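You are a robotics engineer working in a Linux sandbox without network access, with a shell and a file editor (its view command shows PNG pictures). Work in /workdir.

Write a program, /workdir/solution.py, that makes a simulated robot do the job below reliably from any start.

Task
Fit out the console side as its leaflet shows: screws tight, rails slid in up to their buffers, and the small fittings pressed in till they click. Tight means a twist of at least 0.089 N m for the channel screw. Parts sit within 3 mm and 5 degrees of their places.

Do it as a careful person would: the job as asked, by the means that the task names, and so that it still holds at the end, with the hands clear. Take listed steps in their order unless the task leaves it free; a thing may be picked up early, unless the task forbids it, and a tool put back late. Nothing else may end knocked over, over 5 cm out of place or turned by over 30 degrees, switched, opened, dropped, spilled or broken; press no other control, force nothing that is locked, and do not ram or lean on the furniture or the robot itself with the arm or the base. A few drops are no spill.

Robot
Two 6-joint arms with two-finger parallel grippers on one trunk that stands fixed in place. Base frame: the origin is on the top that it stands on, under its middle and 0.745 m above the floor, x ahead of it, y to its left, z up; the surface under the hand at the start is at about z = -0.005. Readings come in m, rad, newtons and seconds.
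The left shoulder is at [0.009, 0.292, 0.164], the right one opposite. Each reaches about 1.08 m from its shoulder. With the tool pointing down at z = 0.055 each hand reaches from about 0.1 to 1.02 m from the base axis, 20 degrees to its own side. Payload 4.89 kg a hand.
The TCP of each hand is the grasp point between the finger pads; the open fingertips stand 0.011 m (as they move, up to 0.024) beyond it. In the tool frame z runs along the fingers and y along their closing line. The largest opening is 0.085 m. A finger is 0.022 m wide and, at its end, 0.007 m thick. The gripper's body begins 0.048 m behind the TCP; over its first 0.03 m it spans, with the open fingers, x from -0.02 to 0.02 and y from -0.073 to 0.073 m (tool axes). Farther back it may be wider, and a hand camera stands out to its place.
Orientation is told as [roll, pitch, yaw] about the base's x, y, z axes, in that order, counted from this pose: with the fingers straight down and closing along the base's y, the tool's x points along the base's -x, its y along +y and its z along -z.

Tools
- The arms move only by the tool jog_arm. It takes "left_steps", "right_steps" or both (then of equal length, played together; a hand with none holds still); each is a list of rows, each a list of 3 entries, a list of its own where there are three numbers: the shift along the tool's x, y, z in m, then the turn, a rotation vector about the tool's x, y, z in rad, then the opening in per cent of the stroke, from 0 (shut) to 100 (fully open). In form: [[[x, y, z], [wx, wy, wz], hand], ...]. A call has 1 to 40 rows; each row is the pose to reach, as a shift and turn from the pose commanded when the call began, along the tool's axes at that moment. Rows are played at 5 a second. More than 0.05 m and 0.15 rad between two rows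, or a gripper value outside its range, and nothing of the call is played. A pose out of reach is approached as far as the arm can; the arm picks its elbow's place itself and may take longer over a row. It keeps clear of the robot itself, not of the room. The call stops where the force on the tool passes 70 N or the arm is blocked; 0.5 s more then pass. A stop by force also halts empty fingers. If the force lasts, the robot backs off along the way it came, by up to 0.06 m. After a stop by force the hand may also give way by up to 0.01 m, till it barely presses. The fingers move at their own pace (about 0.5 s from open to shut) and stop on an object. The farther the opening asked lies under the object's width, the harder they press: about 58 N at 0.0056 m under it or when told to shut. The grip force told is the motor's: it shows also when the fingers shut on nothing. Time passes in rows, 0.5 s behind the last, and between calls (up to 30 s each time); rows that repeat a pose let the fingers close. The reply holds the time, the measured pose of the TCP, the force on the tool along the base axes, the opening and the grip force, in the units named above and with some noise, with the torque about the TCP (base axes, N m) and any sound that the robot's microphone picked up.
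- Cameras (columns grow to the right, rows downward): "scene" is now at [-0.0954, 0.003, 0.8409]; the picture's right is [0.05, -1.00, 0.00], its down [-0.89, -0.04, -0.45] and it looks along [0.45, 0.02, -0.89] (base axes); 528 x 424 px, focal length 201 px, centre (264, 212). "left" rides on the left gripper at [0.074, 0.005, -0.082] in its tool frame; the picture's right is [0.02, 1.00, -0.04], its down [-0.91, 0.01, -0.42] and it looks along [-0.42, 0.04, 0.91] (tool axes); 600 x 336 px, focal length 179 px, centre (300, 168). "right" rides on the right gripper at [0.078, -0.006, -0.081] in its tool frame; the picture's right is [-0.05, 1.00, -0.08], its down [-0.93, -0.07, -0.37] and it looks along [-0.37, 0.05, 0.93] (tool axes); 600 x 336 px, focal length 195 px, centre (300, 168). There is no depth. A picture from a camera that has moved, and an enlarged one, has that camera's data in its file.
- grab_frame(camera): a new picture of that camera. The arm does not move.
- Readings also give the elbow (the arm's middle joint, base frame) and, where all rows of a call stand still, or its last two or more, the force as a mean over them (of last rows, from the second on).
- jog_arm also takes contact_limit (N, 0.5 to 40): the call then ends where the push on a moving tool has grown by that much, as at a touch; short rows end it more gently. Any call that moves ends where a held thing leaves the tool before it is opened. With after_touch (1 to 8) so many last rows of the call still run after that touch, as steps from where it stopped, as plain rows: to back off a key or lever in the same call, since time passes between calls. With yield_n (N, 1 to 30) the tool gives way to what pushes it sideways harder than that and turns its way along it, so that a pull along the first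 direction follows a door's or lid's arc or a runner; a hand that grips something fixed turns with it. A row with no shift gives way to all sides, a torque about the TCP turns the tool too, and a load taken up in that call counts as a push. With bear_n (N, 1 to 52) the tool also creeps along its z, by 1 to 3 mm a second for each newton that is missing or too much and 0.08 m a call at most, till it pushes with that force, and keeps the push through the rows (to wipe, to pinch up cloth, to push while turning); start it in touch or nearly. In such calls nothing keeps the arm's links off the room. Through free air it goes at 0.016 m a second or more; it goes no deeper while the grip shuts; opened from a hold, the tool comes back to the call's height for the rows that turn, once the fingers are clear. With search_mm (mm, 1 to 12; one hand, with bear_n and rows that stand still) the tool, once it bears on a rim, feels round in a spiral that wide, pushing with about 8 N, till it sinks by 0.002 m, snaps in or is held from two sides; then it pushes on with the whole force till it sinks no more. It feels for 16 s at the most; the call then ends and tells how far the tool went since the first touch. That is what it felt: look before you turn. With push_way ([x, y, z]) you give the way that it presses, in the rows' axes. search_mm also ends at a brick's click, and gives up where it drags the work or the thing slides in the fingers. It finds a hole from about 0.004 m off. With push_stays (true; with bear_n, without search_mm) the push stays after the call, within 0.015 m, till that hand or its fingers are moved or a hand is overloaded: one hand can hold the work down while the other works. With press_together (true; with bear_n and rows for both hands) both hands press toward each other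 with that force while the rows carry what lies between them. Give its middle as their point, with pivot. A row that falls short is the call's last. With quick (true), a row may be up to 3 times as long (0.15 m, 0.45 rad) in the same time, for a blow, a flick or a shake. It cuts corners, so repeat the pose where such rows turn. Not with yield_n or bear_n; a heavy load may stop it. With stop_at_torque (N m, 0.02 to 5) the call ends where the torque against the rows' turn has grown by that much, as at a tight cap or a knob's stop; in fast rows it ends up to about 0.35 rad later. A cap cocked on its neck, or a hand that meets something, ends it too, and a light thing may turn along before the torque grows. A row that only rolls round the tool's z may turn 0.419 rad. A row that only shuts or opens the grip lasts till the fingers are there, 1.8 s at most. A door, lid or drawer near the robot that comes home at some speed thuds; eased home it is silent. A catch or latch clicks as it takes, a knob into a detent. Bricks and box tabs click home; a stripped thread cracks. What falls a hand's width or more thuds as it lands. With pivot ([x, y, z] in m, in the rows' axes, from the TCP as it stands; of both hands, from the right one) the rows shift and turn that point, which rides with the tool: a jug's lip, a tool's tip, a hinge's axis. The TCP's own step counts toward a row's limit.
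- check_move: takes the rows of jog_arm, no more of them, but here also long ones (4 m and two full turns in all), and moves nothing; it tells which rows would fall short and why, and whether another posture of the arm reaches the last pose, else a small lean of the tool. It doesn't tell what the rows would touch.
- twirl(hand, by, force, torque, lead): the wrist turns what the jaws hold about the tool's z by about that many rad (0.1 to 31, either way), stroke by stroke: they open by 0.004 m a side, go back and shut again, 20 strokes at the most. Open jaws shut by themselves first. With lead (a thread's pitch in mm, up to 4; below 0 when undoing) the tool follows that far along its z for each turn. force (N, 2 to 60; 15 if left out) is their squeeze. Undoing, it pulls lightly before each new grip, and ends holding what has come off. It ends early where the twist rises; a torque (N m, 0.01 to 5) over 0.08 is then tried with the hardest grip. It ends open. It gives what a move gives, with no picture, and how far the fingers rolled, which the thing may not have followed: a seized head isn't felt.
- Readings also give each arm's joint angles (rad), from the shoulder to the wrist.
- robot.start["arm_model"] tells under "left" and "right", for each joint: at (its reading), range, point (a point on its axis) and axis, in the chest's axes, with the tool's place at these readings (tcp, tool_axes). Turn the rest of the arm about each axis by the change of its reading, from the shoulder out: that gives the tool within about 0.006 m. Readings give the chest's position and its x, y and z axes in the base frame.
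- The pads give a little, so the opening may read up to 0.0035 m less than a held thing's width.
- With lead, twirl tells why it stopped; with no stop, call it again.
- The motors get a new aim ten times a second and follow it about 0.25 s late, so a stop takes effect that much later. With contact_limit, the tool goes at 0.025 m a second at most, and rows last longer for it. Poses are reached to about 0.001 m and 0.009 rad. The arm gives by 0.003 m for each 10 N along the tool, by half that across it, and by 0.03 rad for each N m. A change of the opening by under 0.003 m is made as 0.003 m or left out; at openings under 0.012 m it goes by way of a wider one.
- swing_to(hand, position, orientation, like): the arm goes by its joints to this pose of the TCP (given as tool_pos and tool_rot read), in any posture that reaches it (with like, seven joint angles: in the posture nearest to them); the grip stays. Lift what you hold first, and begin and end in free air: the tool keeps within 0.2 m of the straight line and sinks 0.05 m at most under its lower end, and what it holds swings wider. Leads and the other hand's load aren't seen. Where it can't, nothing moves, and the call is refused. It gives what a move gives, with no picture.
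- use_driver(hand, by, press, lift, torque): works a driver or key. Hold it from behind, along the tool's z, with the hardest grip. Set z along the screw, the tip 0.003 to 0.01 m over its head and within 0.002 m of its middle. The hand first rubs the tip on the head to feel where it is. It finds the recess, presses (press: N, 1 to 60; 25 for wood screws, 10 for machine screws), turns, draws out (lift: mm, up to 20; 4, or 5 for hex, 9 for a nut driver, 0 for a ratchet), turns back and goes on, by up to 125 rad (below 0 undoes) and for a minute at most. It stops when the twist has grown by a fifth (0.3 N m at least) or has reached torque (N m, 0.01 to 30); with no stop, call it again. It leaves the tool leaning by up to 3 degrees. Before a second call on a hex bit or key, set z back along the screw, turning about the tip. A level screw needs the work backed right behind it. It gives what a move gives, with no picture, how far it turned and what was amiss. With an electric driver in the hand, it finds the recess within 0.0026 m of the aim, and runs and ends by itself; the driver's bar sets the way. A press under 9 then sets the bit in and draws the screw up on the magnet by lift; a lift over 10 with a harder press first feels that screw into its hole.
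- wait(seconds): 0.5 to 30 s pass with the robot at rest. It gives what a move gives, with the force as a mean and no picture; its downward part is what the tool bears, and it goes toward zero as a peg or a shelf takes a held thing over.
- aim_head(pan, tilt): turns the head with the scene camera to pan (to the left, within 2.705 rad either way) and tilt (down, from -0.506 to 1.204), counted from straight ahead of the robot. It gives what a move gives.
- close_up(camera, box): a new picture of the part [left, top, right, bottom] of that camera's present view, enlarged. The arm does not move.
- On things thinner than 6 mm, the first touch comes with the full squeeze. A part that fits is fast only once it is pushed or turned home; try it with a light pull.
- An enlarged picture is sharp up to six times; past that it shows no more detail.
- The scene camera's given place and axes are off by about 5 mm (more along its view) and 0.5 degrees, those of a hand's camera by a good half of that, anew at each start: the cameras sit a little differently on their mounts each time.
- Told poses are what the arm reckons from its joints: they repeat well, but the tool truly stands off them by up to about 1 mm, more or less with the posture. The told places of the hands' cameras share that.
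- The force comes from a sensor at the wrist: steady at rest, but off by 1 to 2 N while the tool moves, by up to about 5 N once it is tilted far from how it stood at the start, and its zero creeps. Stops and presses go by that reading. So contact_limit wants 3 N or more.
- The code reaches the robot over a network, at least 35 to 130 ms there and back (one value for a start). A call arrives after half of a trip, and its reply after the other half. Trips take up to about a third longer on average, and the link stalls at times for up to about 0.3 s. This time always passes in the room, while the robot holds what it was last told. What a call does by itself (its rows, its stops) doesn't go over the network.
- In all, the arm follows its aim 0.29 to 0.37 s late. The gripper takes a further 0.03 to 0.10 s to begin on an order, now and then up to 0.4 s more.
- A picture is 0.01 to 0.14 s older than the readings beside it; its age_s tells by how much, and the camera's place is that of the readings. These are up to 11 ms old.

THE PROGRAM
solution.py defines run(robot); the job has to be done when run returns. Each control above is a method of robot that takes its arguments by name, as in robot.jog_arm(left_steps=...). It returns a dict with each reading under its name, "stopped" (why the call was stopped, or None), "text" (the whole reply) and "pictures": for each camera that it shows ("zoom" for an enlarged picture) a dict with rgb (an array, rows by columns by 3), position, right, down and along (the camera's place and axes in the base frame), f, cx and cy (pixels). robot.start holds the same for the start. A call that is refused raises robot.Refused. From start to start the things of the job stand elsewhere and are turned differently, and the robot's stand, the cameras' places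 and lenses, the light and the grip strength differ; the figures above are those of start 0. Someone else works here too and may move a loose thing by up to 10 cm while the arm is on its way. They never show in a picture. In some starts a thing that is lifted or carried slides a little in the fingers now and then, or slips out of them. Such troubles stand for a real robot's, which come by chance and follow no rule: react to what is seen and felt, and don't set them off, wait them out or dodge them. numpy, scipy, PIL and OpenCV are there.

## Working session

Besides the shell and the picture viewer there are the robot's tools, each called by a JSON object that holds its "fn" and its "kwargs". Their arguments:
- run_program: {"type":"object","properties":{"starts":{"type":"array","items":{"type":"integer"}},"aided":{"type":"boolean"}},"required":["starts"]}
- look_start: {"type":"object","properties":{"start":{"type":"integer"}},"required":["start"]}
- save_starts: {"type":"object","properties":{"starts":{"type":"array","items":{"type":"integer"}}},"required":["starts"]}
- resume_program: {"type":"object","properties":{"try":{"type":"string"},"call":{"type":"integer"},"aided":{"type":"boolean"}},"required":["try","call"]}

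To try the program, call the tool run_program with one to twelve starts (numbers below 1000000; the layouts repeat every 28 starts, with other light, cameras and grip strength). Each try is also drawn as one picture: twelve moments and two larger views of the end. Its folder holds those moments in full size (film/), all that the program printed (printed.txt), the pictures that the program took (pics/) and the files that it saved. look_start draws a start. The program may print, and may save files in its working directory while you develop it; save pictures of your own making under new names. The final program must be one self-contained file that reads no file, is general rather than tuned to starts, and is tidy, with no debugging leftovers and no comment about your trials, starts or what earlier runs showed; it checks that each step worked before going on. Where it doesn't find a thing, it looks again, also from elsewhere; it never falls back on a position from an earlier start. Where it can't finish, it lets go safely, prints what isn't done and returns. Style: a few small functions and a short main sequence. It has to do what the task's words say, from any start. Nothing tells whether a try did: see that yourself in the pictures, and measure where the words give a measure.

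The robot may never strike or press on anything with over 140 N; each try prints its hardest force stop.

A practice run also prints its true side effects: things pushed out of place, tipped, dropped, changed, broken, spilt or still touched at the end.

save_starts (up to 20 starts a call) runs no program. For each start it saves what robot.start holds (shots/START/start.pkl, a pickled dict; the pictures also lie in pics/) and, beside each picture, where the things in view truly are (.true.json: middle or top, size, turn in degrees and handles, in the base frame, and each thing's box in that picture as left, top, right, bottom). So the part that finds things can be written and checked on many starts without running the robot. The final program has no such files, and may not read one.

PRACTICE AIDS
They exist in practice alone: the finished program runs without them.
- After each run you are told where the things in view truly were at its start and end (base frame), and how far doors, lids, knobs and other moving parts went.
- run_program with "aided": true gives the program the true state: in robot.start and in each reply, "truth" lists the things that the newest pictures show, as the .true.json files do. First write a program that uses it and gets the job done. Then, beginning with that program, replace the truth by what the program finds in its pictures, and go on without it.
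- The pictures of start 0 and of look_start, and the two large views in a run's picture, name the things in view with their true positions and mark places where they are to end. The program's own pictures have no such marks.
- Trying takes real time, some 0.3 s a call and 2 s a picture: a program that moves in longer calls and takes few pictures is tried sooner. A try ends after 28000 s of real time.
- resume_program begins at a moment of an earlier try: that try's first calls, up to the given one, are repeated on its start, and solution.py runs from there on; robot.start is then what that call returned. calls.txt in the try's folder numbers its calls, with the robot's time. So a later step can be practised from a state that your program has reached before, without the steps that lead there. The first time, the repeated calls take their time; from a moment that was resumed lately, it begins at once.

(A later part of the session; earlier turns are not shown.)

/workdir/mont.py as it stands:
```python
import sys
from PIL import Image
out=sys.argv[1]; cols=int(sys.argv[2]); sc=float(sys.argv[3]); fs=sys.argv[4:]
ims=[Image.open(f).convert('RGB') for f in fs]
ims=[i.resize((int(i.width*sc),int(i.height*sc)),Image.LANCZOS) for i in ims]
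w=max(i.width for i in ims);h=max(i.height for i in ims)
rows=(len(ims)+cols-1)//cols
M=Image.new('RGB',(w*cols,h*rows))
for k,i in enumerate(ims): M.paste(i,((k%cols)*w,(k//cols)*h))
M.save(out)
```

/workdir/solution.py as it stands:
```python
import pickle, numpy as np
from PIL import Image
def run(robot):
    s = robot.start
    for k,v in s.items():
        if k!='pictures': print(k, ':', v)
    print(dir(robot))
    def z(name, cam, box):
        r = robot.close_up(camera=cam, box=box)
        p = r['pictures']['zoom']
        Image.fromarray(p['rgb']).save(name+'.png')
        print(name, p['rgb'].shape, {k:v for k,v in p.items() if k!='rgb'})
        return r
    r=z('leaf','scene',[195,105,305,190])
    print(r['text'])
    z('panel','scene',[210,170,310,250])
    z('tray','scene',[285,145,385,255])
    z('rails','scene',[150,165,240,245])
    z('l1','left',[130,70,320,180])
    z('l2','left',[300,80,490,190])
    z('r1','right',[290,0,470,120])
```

View /tmp/m.png

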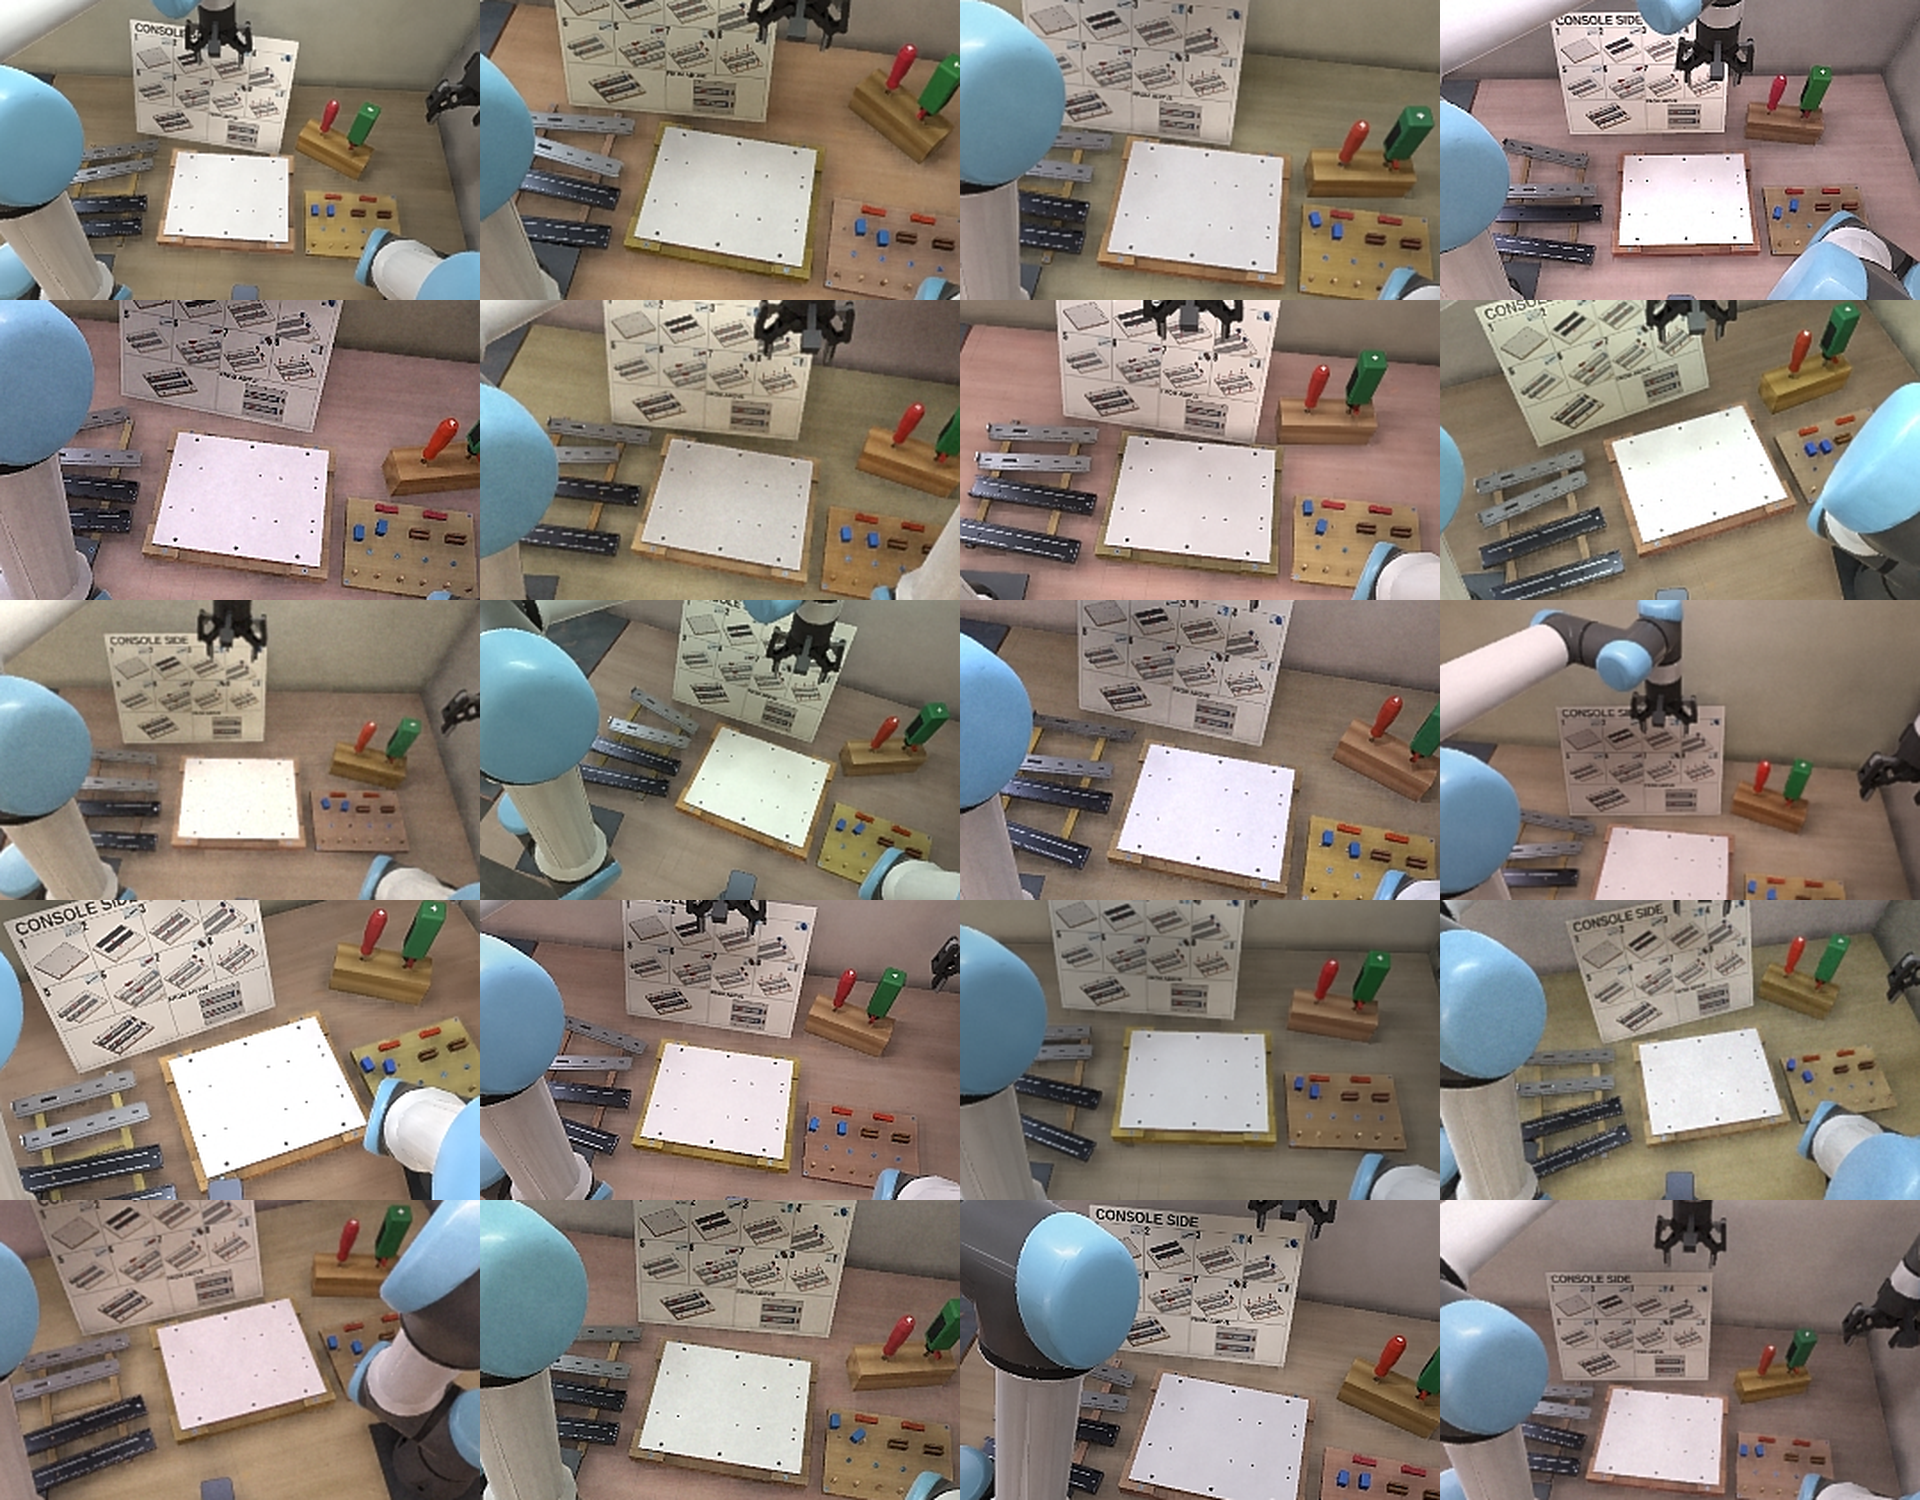

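```bash
cd /workdir; python3 - <<'EOF'
import pickle,json,collections
import numpy as np
allt=collections.defaultdict(list)
for i in range(20):
    s=pickle.load(open(f'shots/{i}/start.pkl','rb'))
    print(i,s['left_tool_pos'],s['right_tool_pos'],s['head pan, tilt'],[ (v['f']) for k,v in s['pictures'].items()])
    T={}
    for c in ('scene','left','right'):
        for x in json.load(open(f'shots/{i}/pics/000_{c}.true.json'))['things']:
            x.pop('box',None); T[json.dumps(x)]=x
    for x in T.values(): allt[x['name']].append((i,x))
for n,l in allt.items():
    print(n,len(l),l[0][1])
    if 'centre' in l[0][1]:
        c=np.array([x['centre'] for i,x in l]); print('   ',c.min(0),c.max(0))
    if 'size' in l[0][1]:
        c=np.array([x['size'] for i,x in l]); print('   size',c.min(0),c.max(0))
    if 'yaw' in l[0][1]:
        c=np.array([x['yaw'] for i,x in l]); print('   yaw',c.min(0),c.max(0), 'tilt',set(x.get('tilt') for i,x in l))
for i,x in allt['electric cross screwdriver']: print(i,x)
for i in range(20):
    s=pickle.load(open(f'shots/{i}/start.pkl','rb'))
    o=[]
    for h in('left','right'):
        p=s['pictures'][h]; R=np.diag([-1,1,-1.]); o+=[np.round(R@(p['position']-np.array(s[h+'_tool_pos'])),4), np.round(R@p['along'],2)]
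    print(i,*o)
EOF
```

```text
0 [0.5554, 0.0796, 0.2583] [0.3874, -0.4055, 0.2791] [0.047, 1.101] [200.8, 194.9, 178.9]
1 [0.4747, -0.002, 0.2625] [0.4366, -0.3523, 0.2792] [0.176, 1.122] [274.4, 165.4, 179.6]
2 [0.5603, -0.0186, 0.3237] [0.397, -0.3964, 0.3611] [0.14, 1.098] [269.7, 184.2, 189.0]
3 [0.4727, -0.0476, 0.2703] [0.316, -0.4633, 0.3343] [0.037, 1.091] [214.7, 175.7, 189.7]
4 [0.5591, 0.0473, 0.3474] [0.4634, -0.3167, 0.2707] [0.213, 1.115] [269.8, 172.1, 198.4]
5 [0.4648, -0.0938, 0.2945] [0.653, -0.2821, 0.2712] [0.054, 1.094] [260.3, 166.6, 167.2]
6 [0.473, 0.0373, 0.2987] [0.4299, -0.4295, 0.3306] [0.059, 1.107] [265.6, 190.3, 194.6]
7 [0.4702, -0.0658, 0.275] [0.3896, -0.5318, 0.3149] [-0.073, 1.129] [248.7, 180.6, 171.3]
8 [0.553, 0.0929, 0.3237] [0.3978, -0.3958, 0.3163] [0.11, 1.065] [197.4, 185.8, 181.1]
9 [0.4747, -0.0018, 0.2608] [0.4362, -0.4168, 0.268] [0.281, 1.136] [201.4, 169.2, 164.1]
10 [0.5596, 0.0385, 0.3192] [0.4504, -0.4088, 0.3531] [0.127, 1.079] [263.0, 177.0, 195.6]
11 [0.553, 0.0962, 0.2736] [0.3422, -0.329, 0.3484] [0.093, 0.92] [207.6, 191.8, 184.4]
12 [0.5603, -0.0261, 0.3154] [0.3849, -0.4076, 0.3367] [-0.105, 1.169] [268.3, 197.5, 200.3]
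13 [0.5532, 0.0949, 0.279] [0.4486, -0.3369, 0.2936] [0.141, 1.11] [230.8, 189.6, 182.9]
14 [0.5607, 0.0147, 0.3311] [0.4138, -0.3799, 0.3305] [0.082, 1.094] [241.6, 177.7, 172.8]
15 [0.5604, -0.0332, 0.3028] [0.3645, -0.4277, 0.2843] [0.021, 1.143] [212.5, 171.2, 193.8]
16 [0.6034, -0.0205, 0.2747] [0.4108, -0.6089, 0.3353] [-0.157, 1.152] [247.2, 170.3, 179.6]
17 [0.56, 0.0315, 0.3263] [0.4047, -0.3886, 0.2858] [0.187, 1.112] [259.9, 164.8, 181.2]
18 [0.6328, 0.0435, 0.2821] [0.4472, -0.3389, 0.3537] [0.257, 1.016] [268.6, 170.9, 182.0]
19 [0.5611, 0.0159, 0.3554] [0.4207, -0.3717, 0.2856] [0.066, 1.025] [196.9, 184.8, 186.6]
runner channel 40 {'name': 'runner channel', 'centre': [0.22, 0.39, 0.007], 'size': [0.25, 0.045, 0.02], 'yaw': -83.0, 'tilt': 0, 'foot_top_z': [-0.002, 0.017]}
    [0.061 0.21  0.003] [0.344 0.41  0.012]
   size [0.25  0.045 0.02 ] [0.25  0.045 0.02 ]
   yaw -106.0 -65.0 tilt {0}
runner rail 40 {'name': 'runner rail', 'centre': [0.395, 0.377, 0.017], 'size': [0.228, 0.038, 0.026], 'yaw': -75.0, 'tilt': 0, 'foot_top_z': [0.004, 0.03]}
    [0.224 0.241 0.012] [0.503 0.459 0.021]
   size [0.228 0.038 0.026] [0.228 0.038 0.026]
   yaw -109.0 -62.0 tilt {0, 18, 4}
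runner buffer 40 {'name': 'runner buffer', 'centre': [0.293, -0.17, 0.021], 'size': [0.016, 0.026, 0.021], 'yaw': -91.0, 'tilt': 0, 'foot_top_z': [0.011, 0.032]}
    [ 0.257 -0.352  0.017] [ 0.376 -0.137  0.025]
   size [0.016 0.026 0.021] [0.016 0.026 0.021]
   yaw -131.0 -68.0 tilt {0}
release catch 40 {'name': 'release catch', 'centre': [0.336, -0.221, 0.016], 'size': [0.044, 0.012, 0.018], 'yaw': -91.0, 'tilt': 0, 'foot_top_z': [0.007, 0.025]}
    [ 0.291 -0.439  0.011] [ 0.445 -0.192  0.02 ]
   size [0.044 0.012 0.018] [0.044 0.012 0.018]
   yaw -98.0 -76.0 tilt {0}
panel clip 40 {'name': 'panel clip', 'centre': [0.291, -0.28, 0.016], 'size': [0.016, 0.034, 0.026], 'yaw': -1.0, 'tilt': 0, 'foot_top_z': [0.003, 0.029]}
    [ 0.243 -0.48   0.011] [ 0.411 -0.254  0.02 ]
   size [0.016 0.034 0.026] [0.016 0.034 0.026]
   yaw -8.0 14.0 tilt {0}
channel screw 21 {'name': 'channel screw', 'centre': [0.245, -0.189, 0.013], 'size': [0.009, 0.009, 0.016], 'yaw': -91.0, 'tilt': 0, 'foot_top_z': [0.005, 0.021]}
    [ 0.214 -0.465  0.008] [ 0.363 -0.166  0.015]
   size [0.009 0.009 0.016] [0.009 0.009 0.016]
   yaw -97.0 -76.0 tilt {0}
fluted dowel 40 {'name': 'fluted dowel', 'centre': [0.202, -0.163, 0.014], 'size': [0.008, 0.008, 0.03], 'yaw': -91.0, 'tilt': 0, 'foot_top_z': [-0.001, 0.029]}
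    [ 0.184 -0.52   0.009] [ 0.288 -0.142  0.016]
   size [0.008 0.008 0.03 ] [0.008 0.008 0.03 ]
   yaw -91.0 -76.0 tilt {0}
electric cross screwdriver 14 {'name': 'electric cross screwdriver', 'centre': [0.509, -0.27, 0.149], 'size': [0.042, 0.042, 0.134], 'yaw': -129.0, 'tilt': 0, 'foot_top_z': [0.082, 0.217]}
    [ 0.42  -0.426  0.149] [ 0.572 -0.228  0.158]
   size [0.042 0.042 0.134] [0.042 0.042 0.134]
   yaw -129.0 -69.0 tilt {0}
way bar (green end pushed in: it drives in; red: o 10 {'name': 'way bar (green end pushed in: it drives in; red: o', 'centre': [0.505, -0.267, 0.099], 'moves': 'slides', 'axis': [-0.78, 0.63, -0.01], 'now': 0.005, 'shut_open': [-0.005, 0.005]}
    [ 0.415 -0.4    0.099] [ 0.568 -0.247  0.107]
cross screwdriver 10 {'name': 'cross screwdriver', 'centre': [0.562, -0.205, 0.091], 'size': [0.032, 0.028, 0.19], 'yaw': -129.0, 'tilt': 1, 'foot_top_z': [-0.004, 0.187]}
    [ 0.416 -0.322  0.091] [ 0.608 -0.169  0.1  ]
   size [0.032 0.028 0.19 ] [0.032 0.028 0.19 ]
   yaw -129.0 -69.0 tilt {1}
electric cross screwdriver shaft 5 {'name': 'electric cross screwdriver shaft', 'centre': [0.51, -0.27, 0.046], 'moves': 'turns', 'axis': [-0.01, 0.0, 1.0], 'pivot': [0.51, -0.27, -0.004], 'now': 0.1, 'shut_open': [0.0, 360.0]}
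    [ 0.442 -0.353  0.046] [ 0.533 -0.249  0.054]
tool block 6 {'name': 'tool block', 'centre': [0.537, -0.237, 0.025], 'size': [0.19, 0.07, 0.07], 'yaw': -129.0, 'tilt': 0, 'foot_top_z': [-0.01, 0.06]}
    [ 0.429 -0.361  0.025] [ 0.546 -0.208  0.034]
   size [0.19 0.07 0.07] [0.19 0.07 0.07]
   yaw -129.0 -72.0 tilt {0}
console side 3 {'name': 'console side', 'centre': [0.307, 0.072, 0.023], 'size': [0.3, 0.24, 0.018], 'yaw': -91.0, 'tilt': 0, 'foot_top_z': [0.014, 0.032]}
    [0.307 0.    0.023] [0.324 0.072 0.029]
   size [0.3   0.24  0.018] [0.3   0.24  0.018]
   yaw -98.0 -87.0 tilt {0}
console side leaflet 11 {'name': 'console side leaflet', 'centre': [0.633, 0.114, 0.128], 'size': [0.42, 0.193, 0.265], 'yaw': -87.0, 'tilt': 0, 'foot_top_z': [-0.005, 0.26]}
    [0.578 0.039 0.123] [0.633 0.176 0.131]
   size [0.42  0.193 0.265] [0.42  0.193 0.265]
   yaw -98.0 -72.0 tilt {0}
1 {'name': 'electric cross screwdriver', 'centre': [0.509, -0.27, 0.149], 'size': [0.042, 0.042, 0.134], 'yaw': -129.0, 'tilt': 0, 'foot_top_z': [0.082, 0.217]}
3 {'name': 'electric cross screwdriver', 'centre': [0.554, -0.296, 0.154], 'size': [0.042, 0.042, 0.134], 'yaw': -95.0, 'tilt': 0, 'foot_top_z': [0.087, 0.221]}
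4 {'name': 'electric cross screwdriver', 'centre': [0.441, -0.323, 0.15], 'size': [0.042, 0.042, 0.134], 'yaw': -72.0, 'tilt': 0, 'foot_top_z': [0.083, 0.218]}
5 {'name': 'electric cross screwdriver', 'centre': [0.42, -0.401, 0.155], 'size': [0.042, 0.042, 0.134], 'yaw': -109.0, 'tilt': 0, 'foot_top_z': [0.088, 0.222]}
6 {'name': 'electric cross screwdriver', 'centre': [0.517, -0.276, 0.151], 'size': [0.042, 0.042, 0.134], 'yaw': -88.0, 'tilt': 0, 'foot_top_z': [0.084, 0.218]}
8 {'name': 'electric cross screwdriver', 'centre': [0.495, -0.336, 0.155], 'size': [0.042, 0.042, 0.134], 'yaw': -99.0, 'tilt': 0, 'foot_top_z': [0.088, 0.222]}
9 {'name': 'electric cross screwdriver', 'centre': [0.501, -0.309, 0.155], 'size': [0.042, 0.042, 0.134], 'yaw': -69.0, 'tilt': 0, 'foot_top_z': [0.087, 0.222]}
10 {'name': 'electric cross screwdriver', 'centre': [0.453, -0.353, 0.158], 'size': [0.042, 0.042, 0.134], 'yaw': -117.0, 'tilt': 0, 'foot_top_z': [0.091, 0.225]}
11 {'name': 'electric cross screwdriver', 'centre': [0.52, -0.228, 0.156], 'size': [0.042, 0.042, 0.134], 'yaw': -106.0, 'tilt': 0, 'foot_top_z': [0.089, 0.223]}
13 {'name': 'electric cross screwdriver', 'centre': [0.532, -0.249, 0.155], 'size': [0.042, 0.042, 0.134], 'yaw': -107.0, 'tilt': 0, 'foot_top_z': [0.087, 0.222]}
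14 {'name': 'electric cross screwdriver', 'centre': [0.557, -0.291, 0.153], 'size': [0.042, 0.042, 0.134], 'yaw': -97.0, 'tilt': 0, 'foot_top_z': [0.086, 0.22]}
15 {'name': 'electric cross screwdriver', 'centre': [0.572, -0.343, 0.151], 'size': [0.042, 0.042, 0.134], 'yaw': -115.0, 'tilt': 0, 'foot_top_z': [0.083, 0.218]}
16 {'name': 'electric cross screwdriver', 'centre': [0.502, -0.426, 0.15], 'size': [0.042, 0.042, 0.134], 'yaw': -101.0, 'tilt': 0, 'foot_top_z': [0.082, 0.217]}
19 {'name': 'electric cross screwdriver', 'centre': [0.492, -0.27, 0.152], 'size': [0.042, 0.042, 0.134], 'yaw': -74.0, 'tilt': 0, 'foot_top_z': [0.085, 0.22]}
0 [ 0.0736  0.0049 -0.0816] [-0.41  0.04  0.91] [ 0.0779 -0.0062 -0.0809] [-0.37  0.05  0.93]
1 [ 0.082   0.0015 -0.081 ] [-0.5  -0.01  0.87] [ 0.0841 -0.0061 -0.0844] [-0.46 -0.05  0.88]
2 [ 0.0806 -0.0039 -0.0858] [-0.4  -0.07  0.91] [ 0.0853 -0.004  -0.0845] [-0.43 -0.07  0.9 ]
3 [ 0.0756  0.0046 -0.0836] [-0.36 -0.05  0.93] [ 0.0829 -0.0062 -0.081 ] [-0.47 -0.01  0.88]
4 [ 0.0751  0.0018 -0.0853] [-0.41  0.04  0.91] [ 0.0828  0.005  -0.0856] [-0.42  0.04  0.91]
5 [ 0.0798  0.0039 -0.0796] [-0.38  0.03  0.92] [ 0.0805 -0.0005 -0.0867] [-0.46  0.01  0.89]
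6 [ 0.0813 -0.0023 -0.0825] [-0.46 -0.05  0.88] [ 0.0771 -0.0015 -0.0823] [-0.36 -0.04  0.93]
7 [ 0.0819 -0.005  -0.0832] [-0.4  -0.04  0.92] [ 0.0846 -0.0017 -0.0845] [-0.42 -0.05  0.91]
8 [ 0.0807 -0.0035 -0.083 ] [-0.45 -0.01  0.89] [ 0.0803 -0.0025 -0.0796] [-0.42  0.07  0.91]
9 [ 0.0797 -0.0001 -0.0804] [-0.43  0.01  0.9 ] [ 0.077  -0.0015 -0.0812] [-0.36 -0.03  0.93]
10 [ 0.0795 -0.0004 -0.0823] [-0.48 -0.06  0.88] [ 0.0836 -0.0011 -0.0836] [-0.49 -0.02  0.87]
11 [ 0.085   0.0025 -0.0852] [-0.43  0.01  0.9 ] [ 0.0756 -0.0048 -0.0828] [-0.49 -0.05  0.87]
12 [ 0.0766  0.0006 -0.0804] [-0.37 -0.07  0.93] [ 0.0813 -0.0011 -0.0829] [-0.43 -0.03  0.9 ]
13 [ 0.0797 -0.0019 -0.0813] [-0.38 -0.02  0.93] [ 0.0832 -0.0025 -0.0795] [-0.46  0.03  0.89]
14 [ 0.0758  0.0023 -0.0805] [-0.43  0.    0.9 ] [ 0.0804 -0.006  -0.0837] [-0.37 -0.03  0.93]
15 [ 0.0787 -0.0046 -0.0838] [-0.45 -0.04  0.89] [ 0.0841 -0.0043 -0.0835] [-0.5  -0.    0.87]
16 [ 0.0812  0.0032 -0.0868] [-0.43  0.06  0.9 ] [ 0.0836 -0.0056 -0.0843] [-0.36 -0.05  0.93]
17 [ 0.0795 -0.0008 -0.0869] [-0.38  0.02  0.93] [ 0.0768 -0.0029 -0.0816] [-0.36  0.01  0.93]
18 [ 0.0757  0.004  -0.083 ] [-0.38  0.06  0.92] [ 0.0798  0.0027 -0.0845] [-0.39 -0.07  0.92]
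19 [ 0.0838  0.004  -0.0828] [-0.47  0.05  0.88] [ 0.0849 -0.0041 -0.0855] [-0.44  0.02  0.9 ]
```

```bash
cd /workdir; mkdir -p dev; cat > dev/base0.py <<'EOF'
import pickle, numpy as np
from PIL import Image
from scipy.spatial.transform import Rotation as Rot
R0=np.diag([-1.,1,-1])
def ori(yaw=0,pitch=0,roll=0): return Rot.from_euler('xyz',[roll,pitch,yaw]).as_matrix()@R0
class A:
    def __init__(s,robot):
        s.r=robot; s.last=robot.start; s.open={'left':100,'right':100}
    def pose(s,h):
        return np.array(s.last[h+'_tool_pos']), Rot.from_euler('xyz',s.last[h+'_tool_rot']).as_matrix()@R0
    def go(s,h,p,R=None,op=None,step=0.04,**kw):
        p0,Ra=s.pose(h)
        if R is None:R=Ra
        if op is not None: s.open[h]=op
        d=Ra.T@(np.array(p)-p0); w=Rot.from_matrix(Ra.T@R).as_rotvec()
        n=int(max(1,np.ceil(np.linalg.norm(d)/step),np.ceil(np.linalg.norm(w)/0.14)))
        rows=[[list(d*k/n),list(w*k/n),s.open[h]] for k in range(1,n+1)]
        s.last=s.r.jog_arm(**{h+'_steps':rows},**kw)
        p1,Rb=s.pose(h)
        print('go',h,np.round(p,4),'err',np.round(p1-p,4),np.round(Rot.from_matrix(Rb.T@R).as_rotvec(),3),s.last['stopped'],s.last['time'],list(s.last.get('pictures',{})))
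        return s.last
    def z(s,name,cam,box=None):
        if box is None:
            p=s.r.grab_frame(camera=cam)['pictures'][cam]
        else:
            p=s.r.close_up(camera=cam, box=box)['pictures']['zoom']
        Image.fromarray(p['rgb']).save(name+'.png')
        return p
EOF
cat dev/base0.py > solution.py; cat >> solution.py <<'EOF'
def run(robot):
    a=A(robot)
    r=a.go('left',[0.42,0.36,0.26]); print(r['text']); print(r.keys())
    for i,(x,y) in enumerate([(200,118),(250,122),(200,140),(250,145)]):
        a.z(f'leaf{i}','scene',[x,y,x+52,y+42])
    a.go('left',[0.44,0.37,0.10]); a.z('L1','left')
    a.go('left',[0.30,0.39,0.10]); a.z('L2','left')
    a.z('L2a','left',[100,80,300,230]);a.z('L2b','left',[300,80,500,230])
    a.go('left',[0.42,0.47,0.07]); a.z('L3','left');a.z('L3a','left',[200,100,400,250])
    a.go('left',[0.42,0.29,0.07]); a.z('L4','left');a.z('L4a','left',[200,100,400,250])
    a.go('left',[0.38,0.46,0.07],ori(-1.5)); a.z('L5','left');a.z('L5a','left',[200,100,400,250])
    a.go('left',[0.29,0.49,0.07],ori(-1.5)); a.z('L6','left');a.z('L6a','left',[200,100,400,250])
    a.go('left',[0.32,0.3,0.08],ori(0));
    a.go('left',[0.30,0.3,0.08],ori(1.5)); a.z('L7','left');a.z('L7a','left',[200,100,400,250])
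    a.go('left',[0.42,0.28,0.08],ori(1.5)); a.z('L8','left');a.z('L8a','left',[200,100,400,250])
    a.go('right',[0.30,-0.26,0.27]);
    a.go('right',[0.30,-0.26,0.10]); a.z('R1','right')
    a.go('right',[0.31,-0.2,0.06]); a.z('R2','right');a.z('R2a','right',[200,100,400,250])
    a.go('right',[0.31,-0.3,0.06]); a.z('R3','right');a.z('R3a','right',[200,100,400,250])
    a.go('right',[0.25,-0.22,0.06]); a.z('R4','right');a.z('R4a','right',[200,100,400,250])
    r=robot.grab_frame(camera='right'); print(r['text'], r.keys())
    r=robot.wait(seconds=0.5); print(r['text'], r.keys())
EOF
```

```text
(no output)
```

{"fn": "run_program", "kwargs": {"starts": [0], "aided": true}}

```text
start 0: the program ran to its end; ended at 34 s after 44 calls; force stops 0; side effects: none; picture: runs/003_start0/film.png
truly, at the start (base frame, m): runner channel middle [0.22, 0.39, 0.007], turned -83.0 degrees; runner rail middle [0.395, 0.377, 0.017], turned -75.0 degrees; runner channel middle [0.287, 0.389, 0.007], turned -85.0 degrees; runner rail middle [0.462, 0.373, 0.017], turned -77.0 degrees; runner buffer middle [0.293, -0.17, 0.021], turned -91.0 degrees; release catch middle [0.336, -0.221, 0.016], turned -91.0 degrees; panel clip middle [0.291, -0.28, 0.016], turned -1.0 degrees; runner buffer middle [0.292, -0.21, 0.021], turned -90.0 degrees; release catch middle [0.334, -0.311, 0.016], turned -91.0 degrees; panel clip middle [0.289, -0.345, 0.016], turned -1.0 degrees; channel screw middle [0.245, -0.189, 0.013], turned -91.0 degrees; channel screw middle [0.244, -0.239, 0.013], turned -91.0 degrees; channel screw middle [0.242, -0.289, 0.013], turned -91.0 degrees; channel screw middle [0.241, -0.339, 0.013], turned -91.0 degrees; fluted dowel middle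 [0.202, -0.163, 0.014], turned -91.0 degrees; fluted dowel middle [0.201, -0.203, 0.014], turned -91.0 degrees
truly, at the end (base frame, m): runner channel middle [0.22, 0.39, 0.007], turned -83.0 degrees; runner rail middle [0.395, 0.377, 0.017], turned -75.0 degrees; runner channel middle [0.287, 0.389, 0.007], turned -85.0 degrees; runner rail middle [0.462, 0.373, 0.017], turned -77.0 degrees; runner buffer middle [0.293, -0.17, 0.021], turned -91.0 degrees; release catch middle [0.336, -0.221, 0.016], turned -91.0 degrees; panel clip middle [0.291, -0.28, 0.016], turned -1.0 degrees; runner buffer middle [0.292, -0.21, 0.021], turned -90.0 degrees; release catch middle [0.334, -0.311, 0.016], turned -91.0 degrees; panel clip middle [0.289, -0.345, 0.016], turned -1.0 degrees; channel screw middle [0.245, -0.189, 0.013], turned -91.0 degrees; channel screw middle [0.244, -0.239, 0.013], turned -91.0 degrees; channel screw middle [0.242, -0.289, 0.013], turned -91.0 degrees; channel screw middle [0.241, -0.339, 0.013], turned -91.0 degrees; fluted dowel middle [0.202, -0.163, 0.014], turned -91.0 degrees; fluted dowel middle [0.201, -0.203, 0.014], turned -91.0 degrees
 -0.0001] [0.    0.005 0.   ] None 6.5 []
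go left [0.42 0.47 0.07] err [ 0.     -0.0003 -0.0009] [-0.002 -0.007  0.   ] None 8.5 []
go left [0.42 0.29 0.07] err [-0.0003  0.0001 -0.0002] [0.005 0.003 0.   ] None 10.6 []
go left [0.38 0.46 0.07] err [-0.0004 -0.0002 -0.0005] [ 0.002  0.009 -0.001] None 13.9 []
go left [0.29 0.49 0.07] err [0.0009 0.0003 0.0004] [ 0.002 -0.007 -0.001] None 15.6 []
go left [0.32 0.3  0.08] err [-0.0003 -0.0001  0.    ] [ 0.002 -0.004  0.002] None 19.0 []
go left [0.3  0.3  0.08] err [ 0.0002  0.     -0.0003] [ 0.001 -0.002 -0.001] None 22.0 []
go left [0.42 0.28 0.08] err [ 0.0003 -0.0004  0.0004] [ 0.002 -0.001 -0.003] None 24.0 []
go right [ 0.3  -0.26  0.27] err [-0.0004 -0.0002  0.    ] [-0.002  0.002 -0.   ] None 26.1 []
go right [ 0.3  -0.26  0.1 ] err [-0.0004  0.0009  0.0006] [ 0.002 -0.004  0.   ] None 27.8 []
go right [ 0.31 -0.2   0.06] err [ 0.0002  0.0001 -0.0004] [-0.003  0.002 -0.   ] None 29.2 []
go right [ 0.31 -0.3   0.06] err [ 0.0001  0.     -0.0004] [0.008 0.    0.   ] None 30.9 []
go right [ 0.25 -0.22  0.06] err [ 0.0002 -0.0001 -0.0004] [-0.007  0.002  0.   ] None 32.6 []
taken dict_keys(['stopped', 'text', 'taken', 'truth', 'pictures'])
time: 34.1
left_tool_pos: [0.4199, 0.2798, 0.0804]
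left_tool_rot: [0.0, 0.001, 1.497]
left_contact_force: [0.3, 1.4, 0.1]
left_mean force: [0.47, 1.21, 0.07]
left_ft_torque: [-0.2, 0.05, 0.0]
left_gripper_width: 0.0853
left_finger_force: 0.1
left_joint angles: [0.016, -0.061, 0.0, 2.377, 2.314, 1.569, 1.513]
left_elbow: [0.0339, 0.4131, 0.5881]
right_tool_pos: [0.2503, -0.2201, 0.0596]
right_tool_rot: [0.0, 0.0, 0.0]
right_contact_force: [0.3, -0.5, -0.1]
right_mean force: [0.12, -0.56, -0.12]
right_ft_torque: [0.11, 0.01, -0.01]
right_gripper_width: 0.0853
right_finger_force: 0.0
right_joint angles: [0.302, -0.37, 0.0, 2.662, 2.292, 1.571, 0.302]
right_elbow: [-0.0888, -0.4591, 0.56]
chest position: [0.0001, -0.0, 0.1641]
chest axes: [[1.0, 0.0, 0.0], [0.0, 1.0, 0.0], [0.0, 0.0, 1.0]]
head pan, tilt: [0.047, 1.101] dict_keys(['stopped', 'text', 'time', 'left_tool_pos', 'left_tool_rot', 'left_contact_force', 'left_mean force', 'left_ft_torque', 'left_gripper_width', 'left_finger_force', 'left_joint angles', 'left_elbow', 'right_tool_pos', 'right_tool_rot', 'right_contact_force', 'right_mean force', 'right_ft_torque', 'right_gripper_width', 'right_finger_force', 'right_joint angles', 'right_elbow', 'chest position', 'chest axes', 'head pan, tilt', 'truth', 'pictures'])
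```

```bash
cd /workdir/runs/003_start0; python3 ../../mont.py /tmp/m.png 2 1.7 leaf?.png;  python3 ../../mont.py /tmp/m2.png 3 1.1 L*.png; python3 ../../mont.py /tmp/m3.png 3 1.1 R*.png; head -30 printed.txt | cut -c1-400
```

```text
go left [0.42 0.36 0.26] err [-0.0005 -0.0001  0.0003] [-0.003  0.002 -0.   ] None 2.3 []
time: 2.3
left_tool_pos: [0.4195, 0.3599, 0.2603]
left_tool_rot: [-0.003, -0.002, 0.0]
left_contact_force: [0.2, 0.2, 0.3]
left_ft_torque: [-0.02, 0.02, -0.01]
left_gripper_width: 0.0853
left_finger_force: 0.1
left_joint angles: [-0.213, -0.358, 0.0, 2.082, 1.726, 1.567, -0.213]
left_elbow: [-0.084, 0.382, 0.562]
right_tool_pos: [0.3874, -0.4054, 0.279]
right_tool_rot: [0.0, 0.0, 0.0]
right_contact_force: [0.0, -0.2, 0.0]
right_ft_torque: [0.03, 0.0, -0.01]
right_gripper_width: 0.0853
right_finger_force: 0.2
right_joint angles: [-0.377, -0.469, 0.0, 2.096, 1.627, 1.569, -0.377]
right_elbow: [-0.116, -0.342, 0.543]
left joints allow a turn about the tool's z of: [2.793, -3.142]
chest position: [0.0001, -0.0, 0.1641]
chest axes: [[1.0, 0.0001, 0.0], [-0.0001, 1.0, 0.0], [0.0, 0.0, 1.0]]
head pan, tilt: [0.047, 1.101]
dict_keys(['stopped', 'text', 'time', 'left_tool_pos', 'left_tool_rot', 'left_contact_force', 'left_ft_torque', 'left_gripper_width', 'left_finger_force', 'left_joint angles', 'left_elbow', 'right_tool_pos', 'right_tool_rot', 'right_contact_force', 'right_ft_torque', 'right_gripper_width', 'right_finger_force', 'right_joint angles', 'right_elbow', "left joints allow a turn about the tool's z of", 
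go left [0.44 0.37 0.1 ] err [ 0.0003  0.0005 -0.0002] [ 0.003 -0.003  0.   ] None 4.8 []
go left [0.3  0.39 0.1 ] err [ 0.0001  0.0003 -0.0001] [0.    0.005 0.   ] None 6.5 []
go left [0.42 0.47 0.07] err [ 0.     -0.0003 -0.0009] [-0.002 -0.007  0.   ] None 8.5 []
go left [0.42 0.29 0.07] err [-0.0003  0.0001 -0.0002] [0.005 0.003 0.   ] None 10.6 []
go left [0.38 0.46 0.07] err [-0.0004 -0.0002 -0.0005] [ 0.002  0.009 -0.001] None 13.9 []
go left [0.29 0.49 0.07] err [0.0009 0.0003 0.0004] [ 0.002 -0.007 -0.001] None 15.6 []
go left [0.32 0.3  0.08] err [-0.0003 -0.0001  0.    ] [ 0.002 -0.004  0.002] None 19.0 []
```

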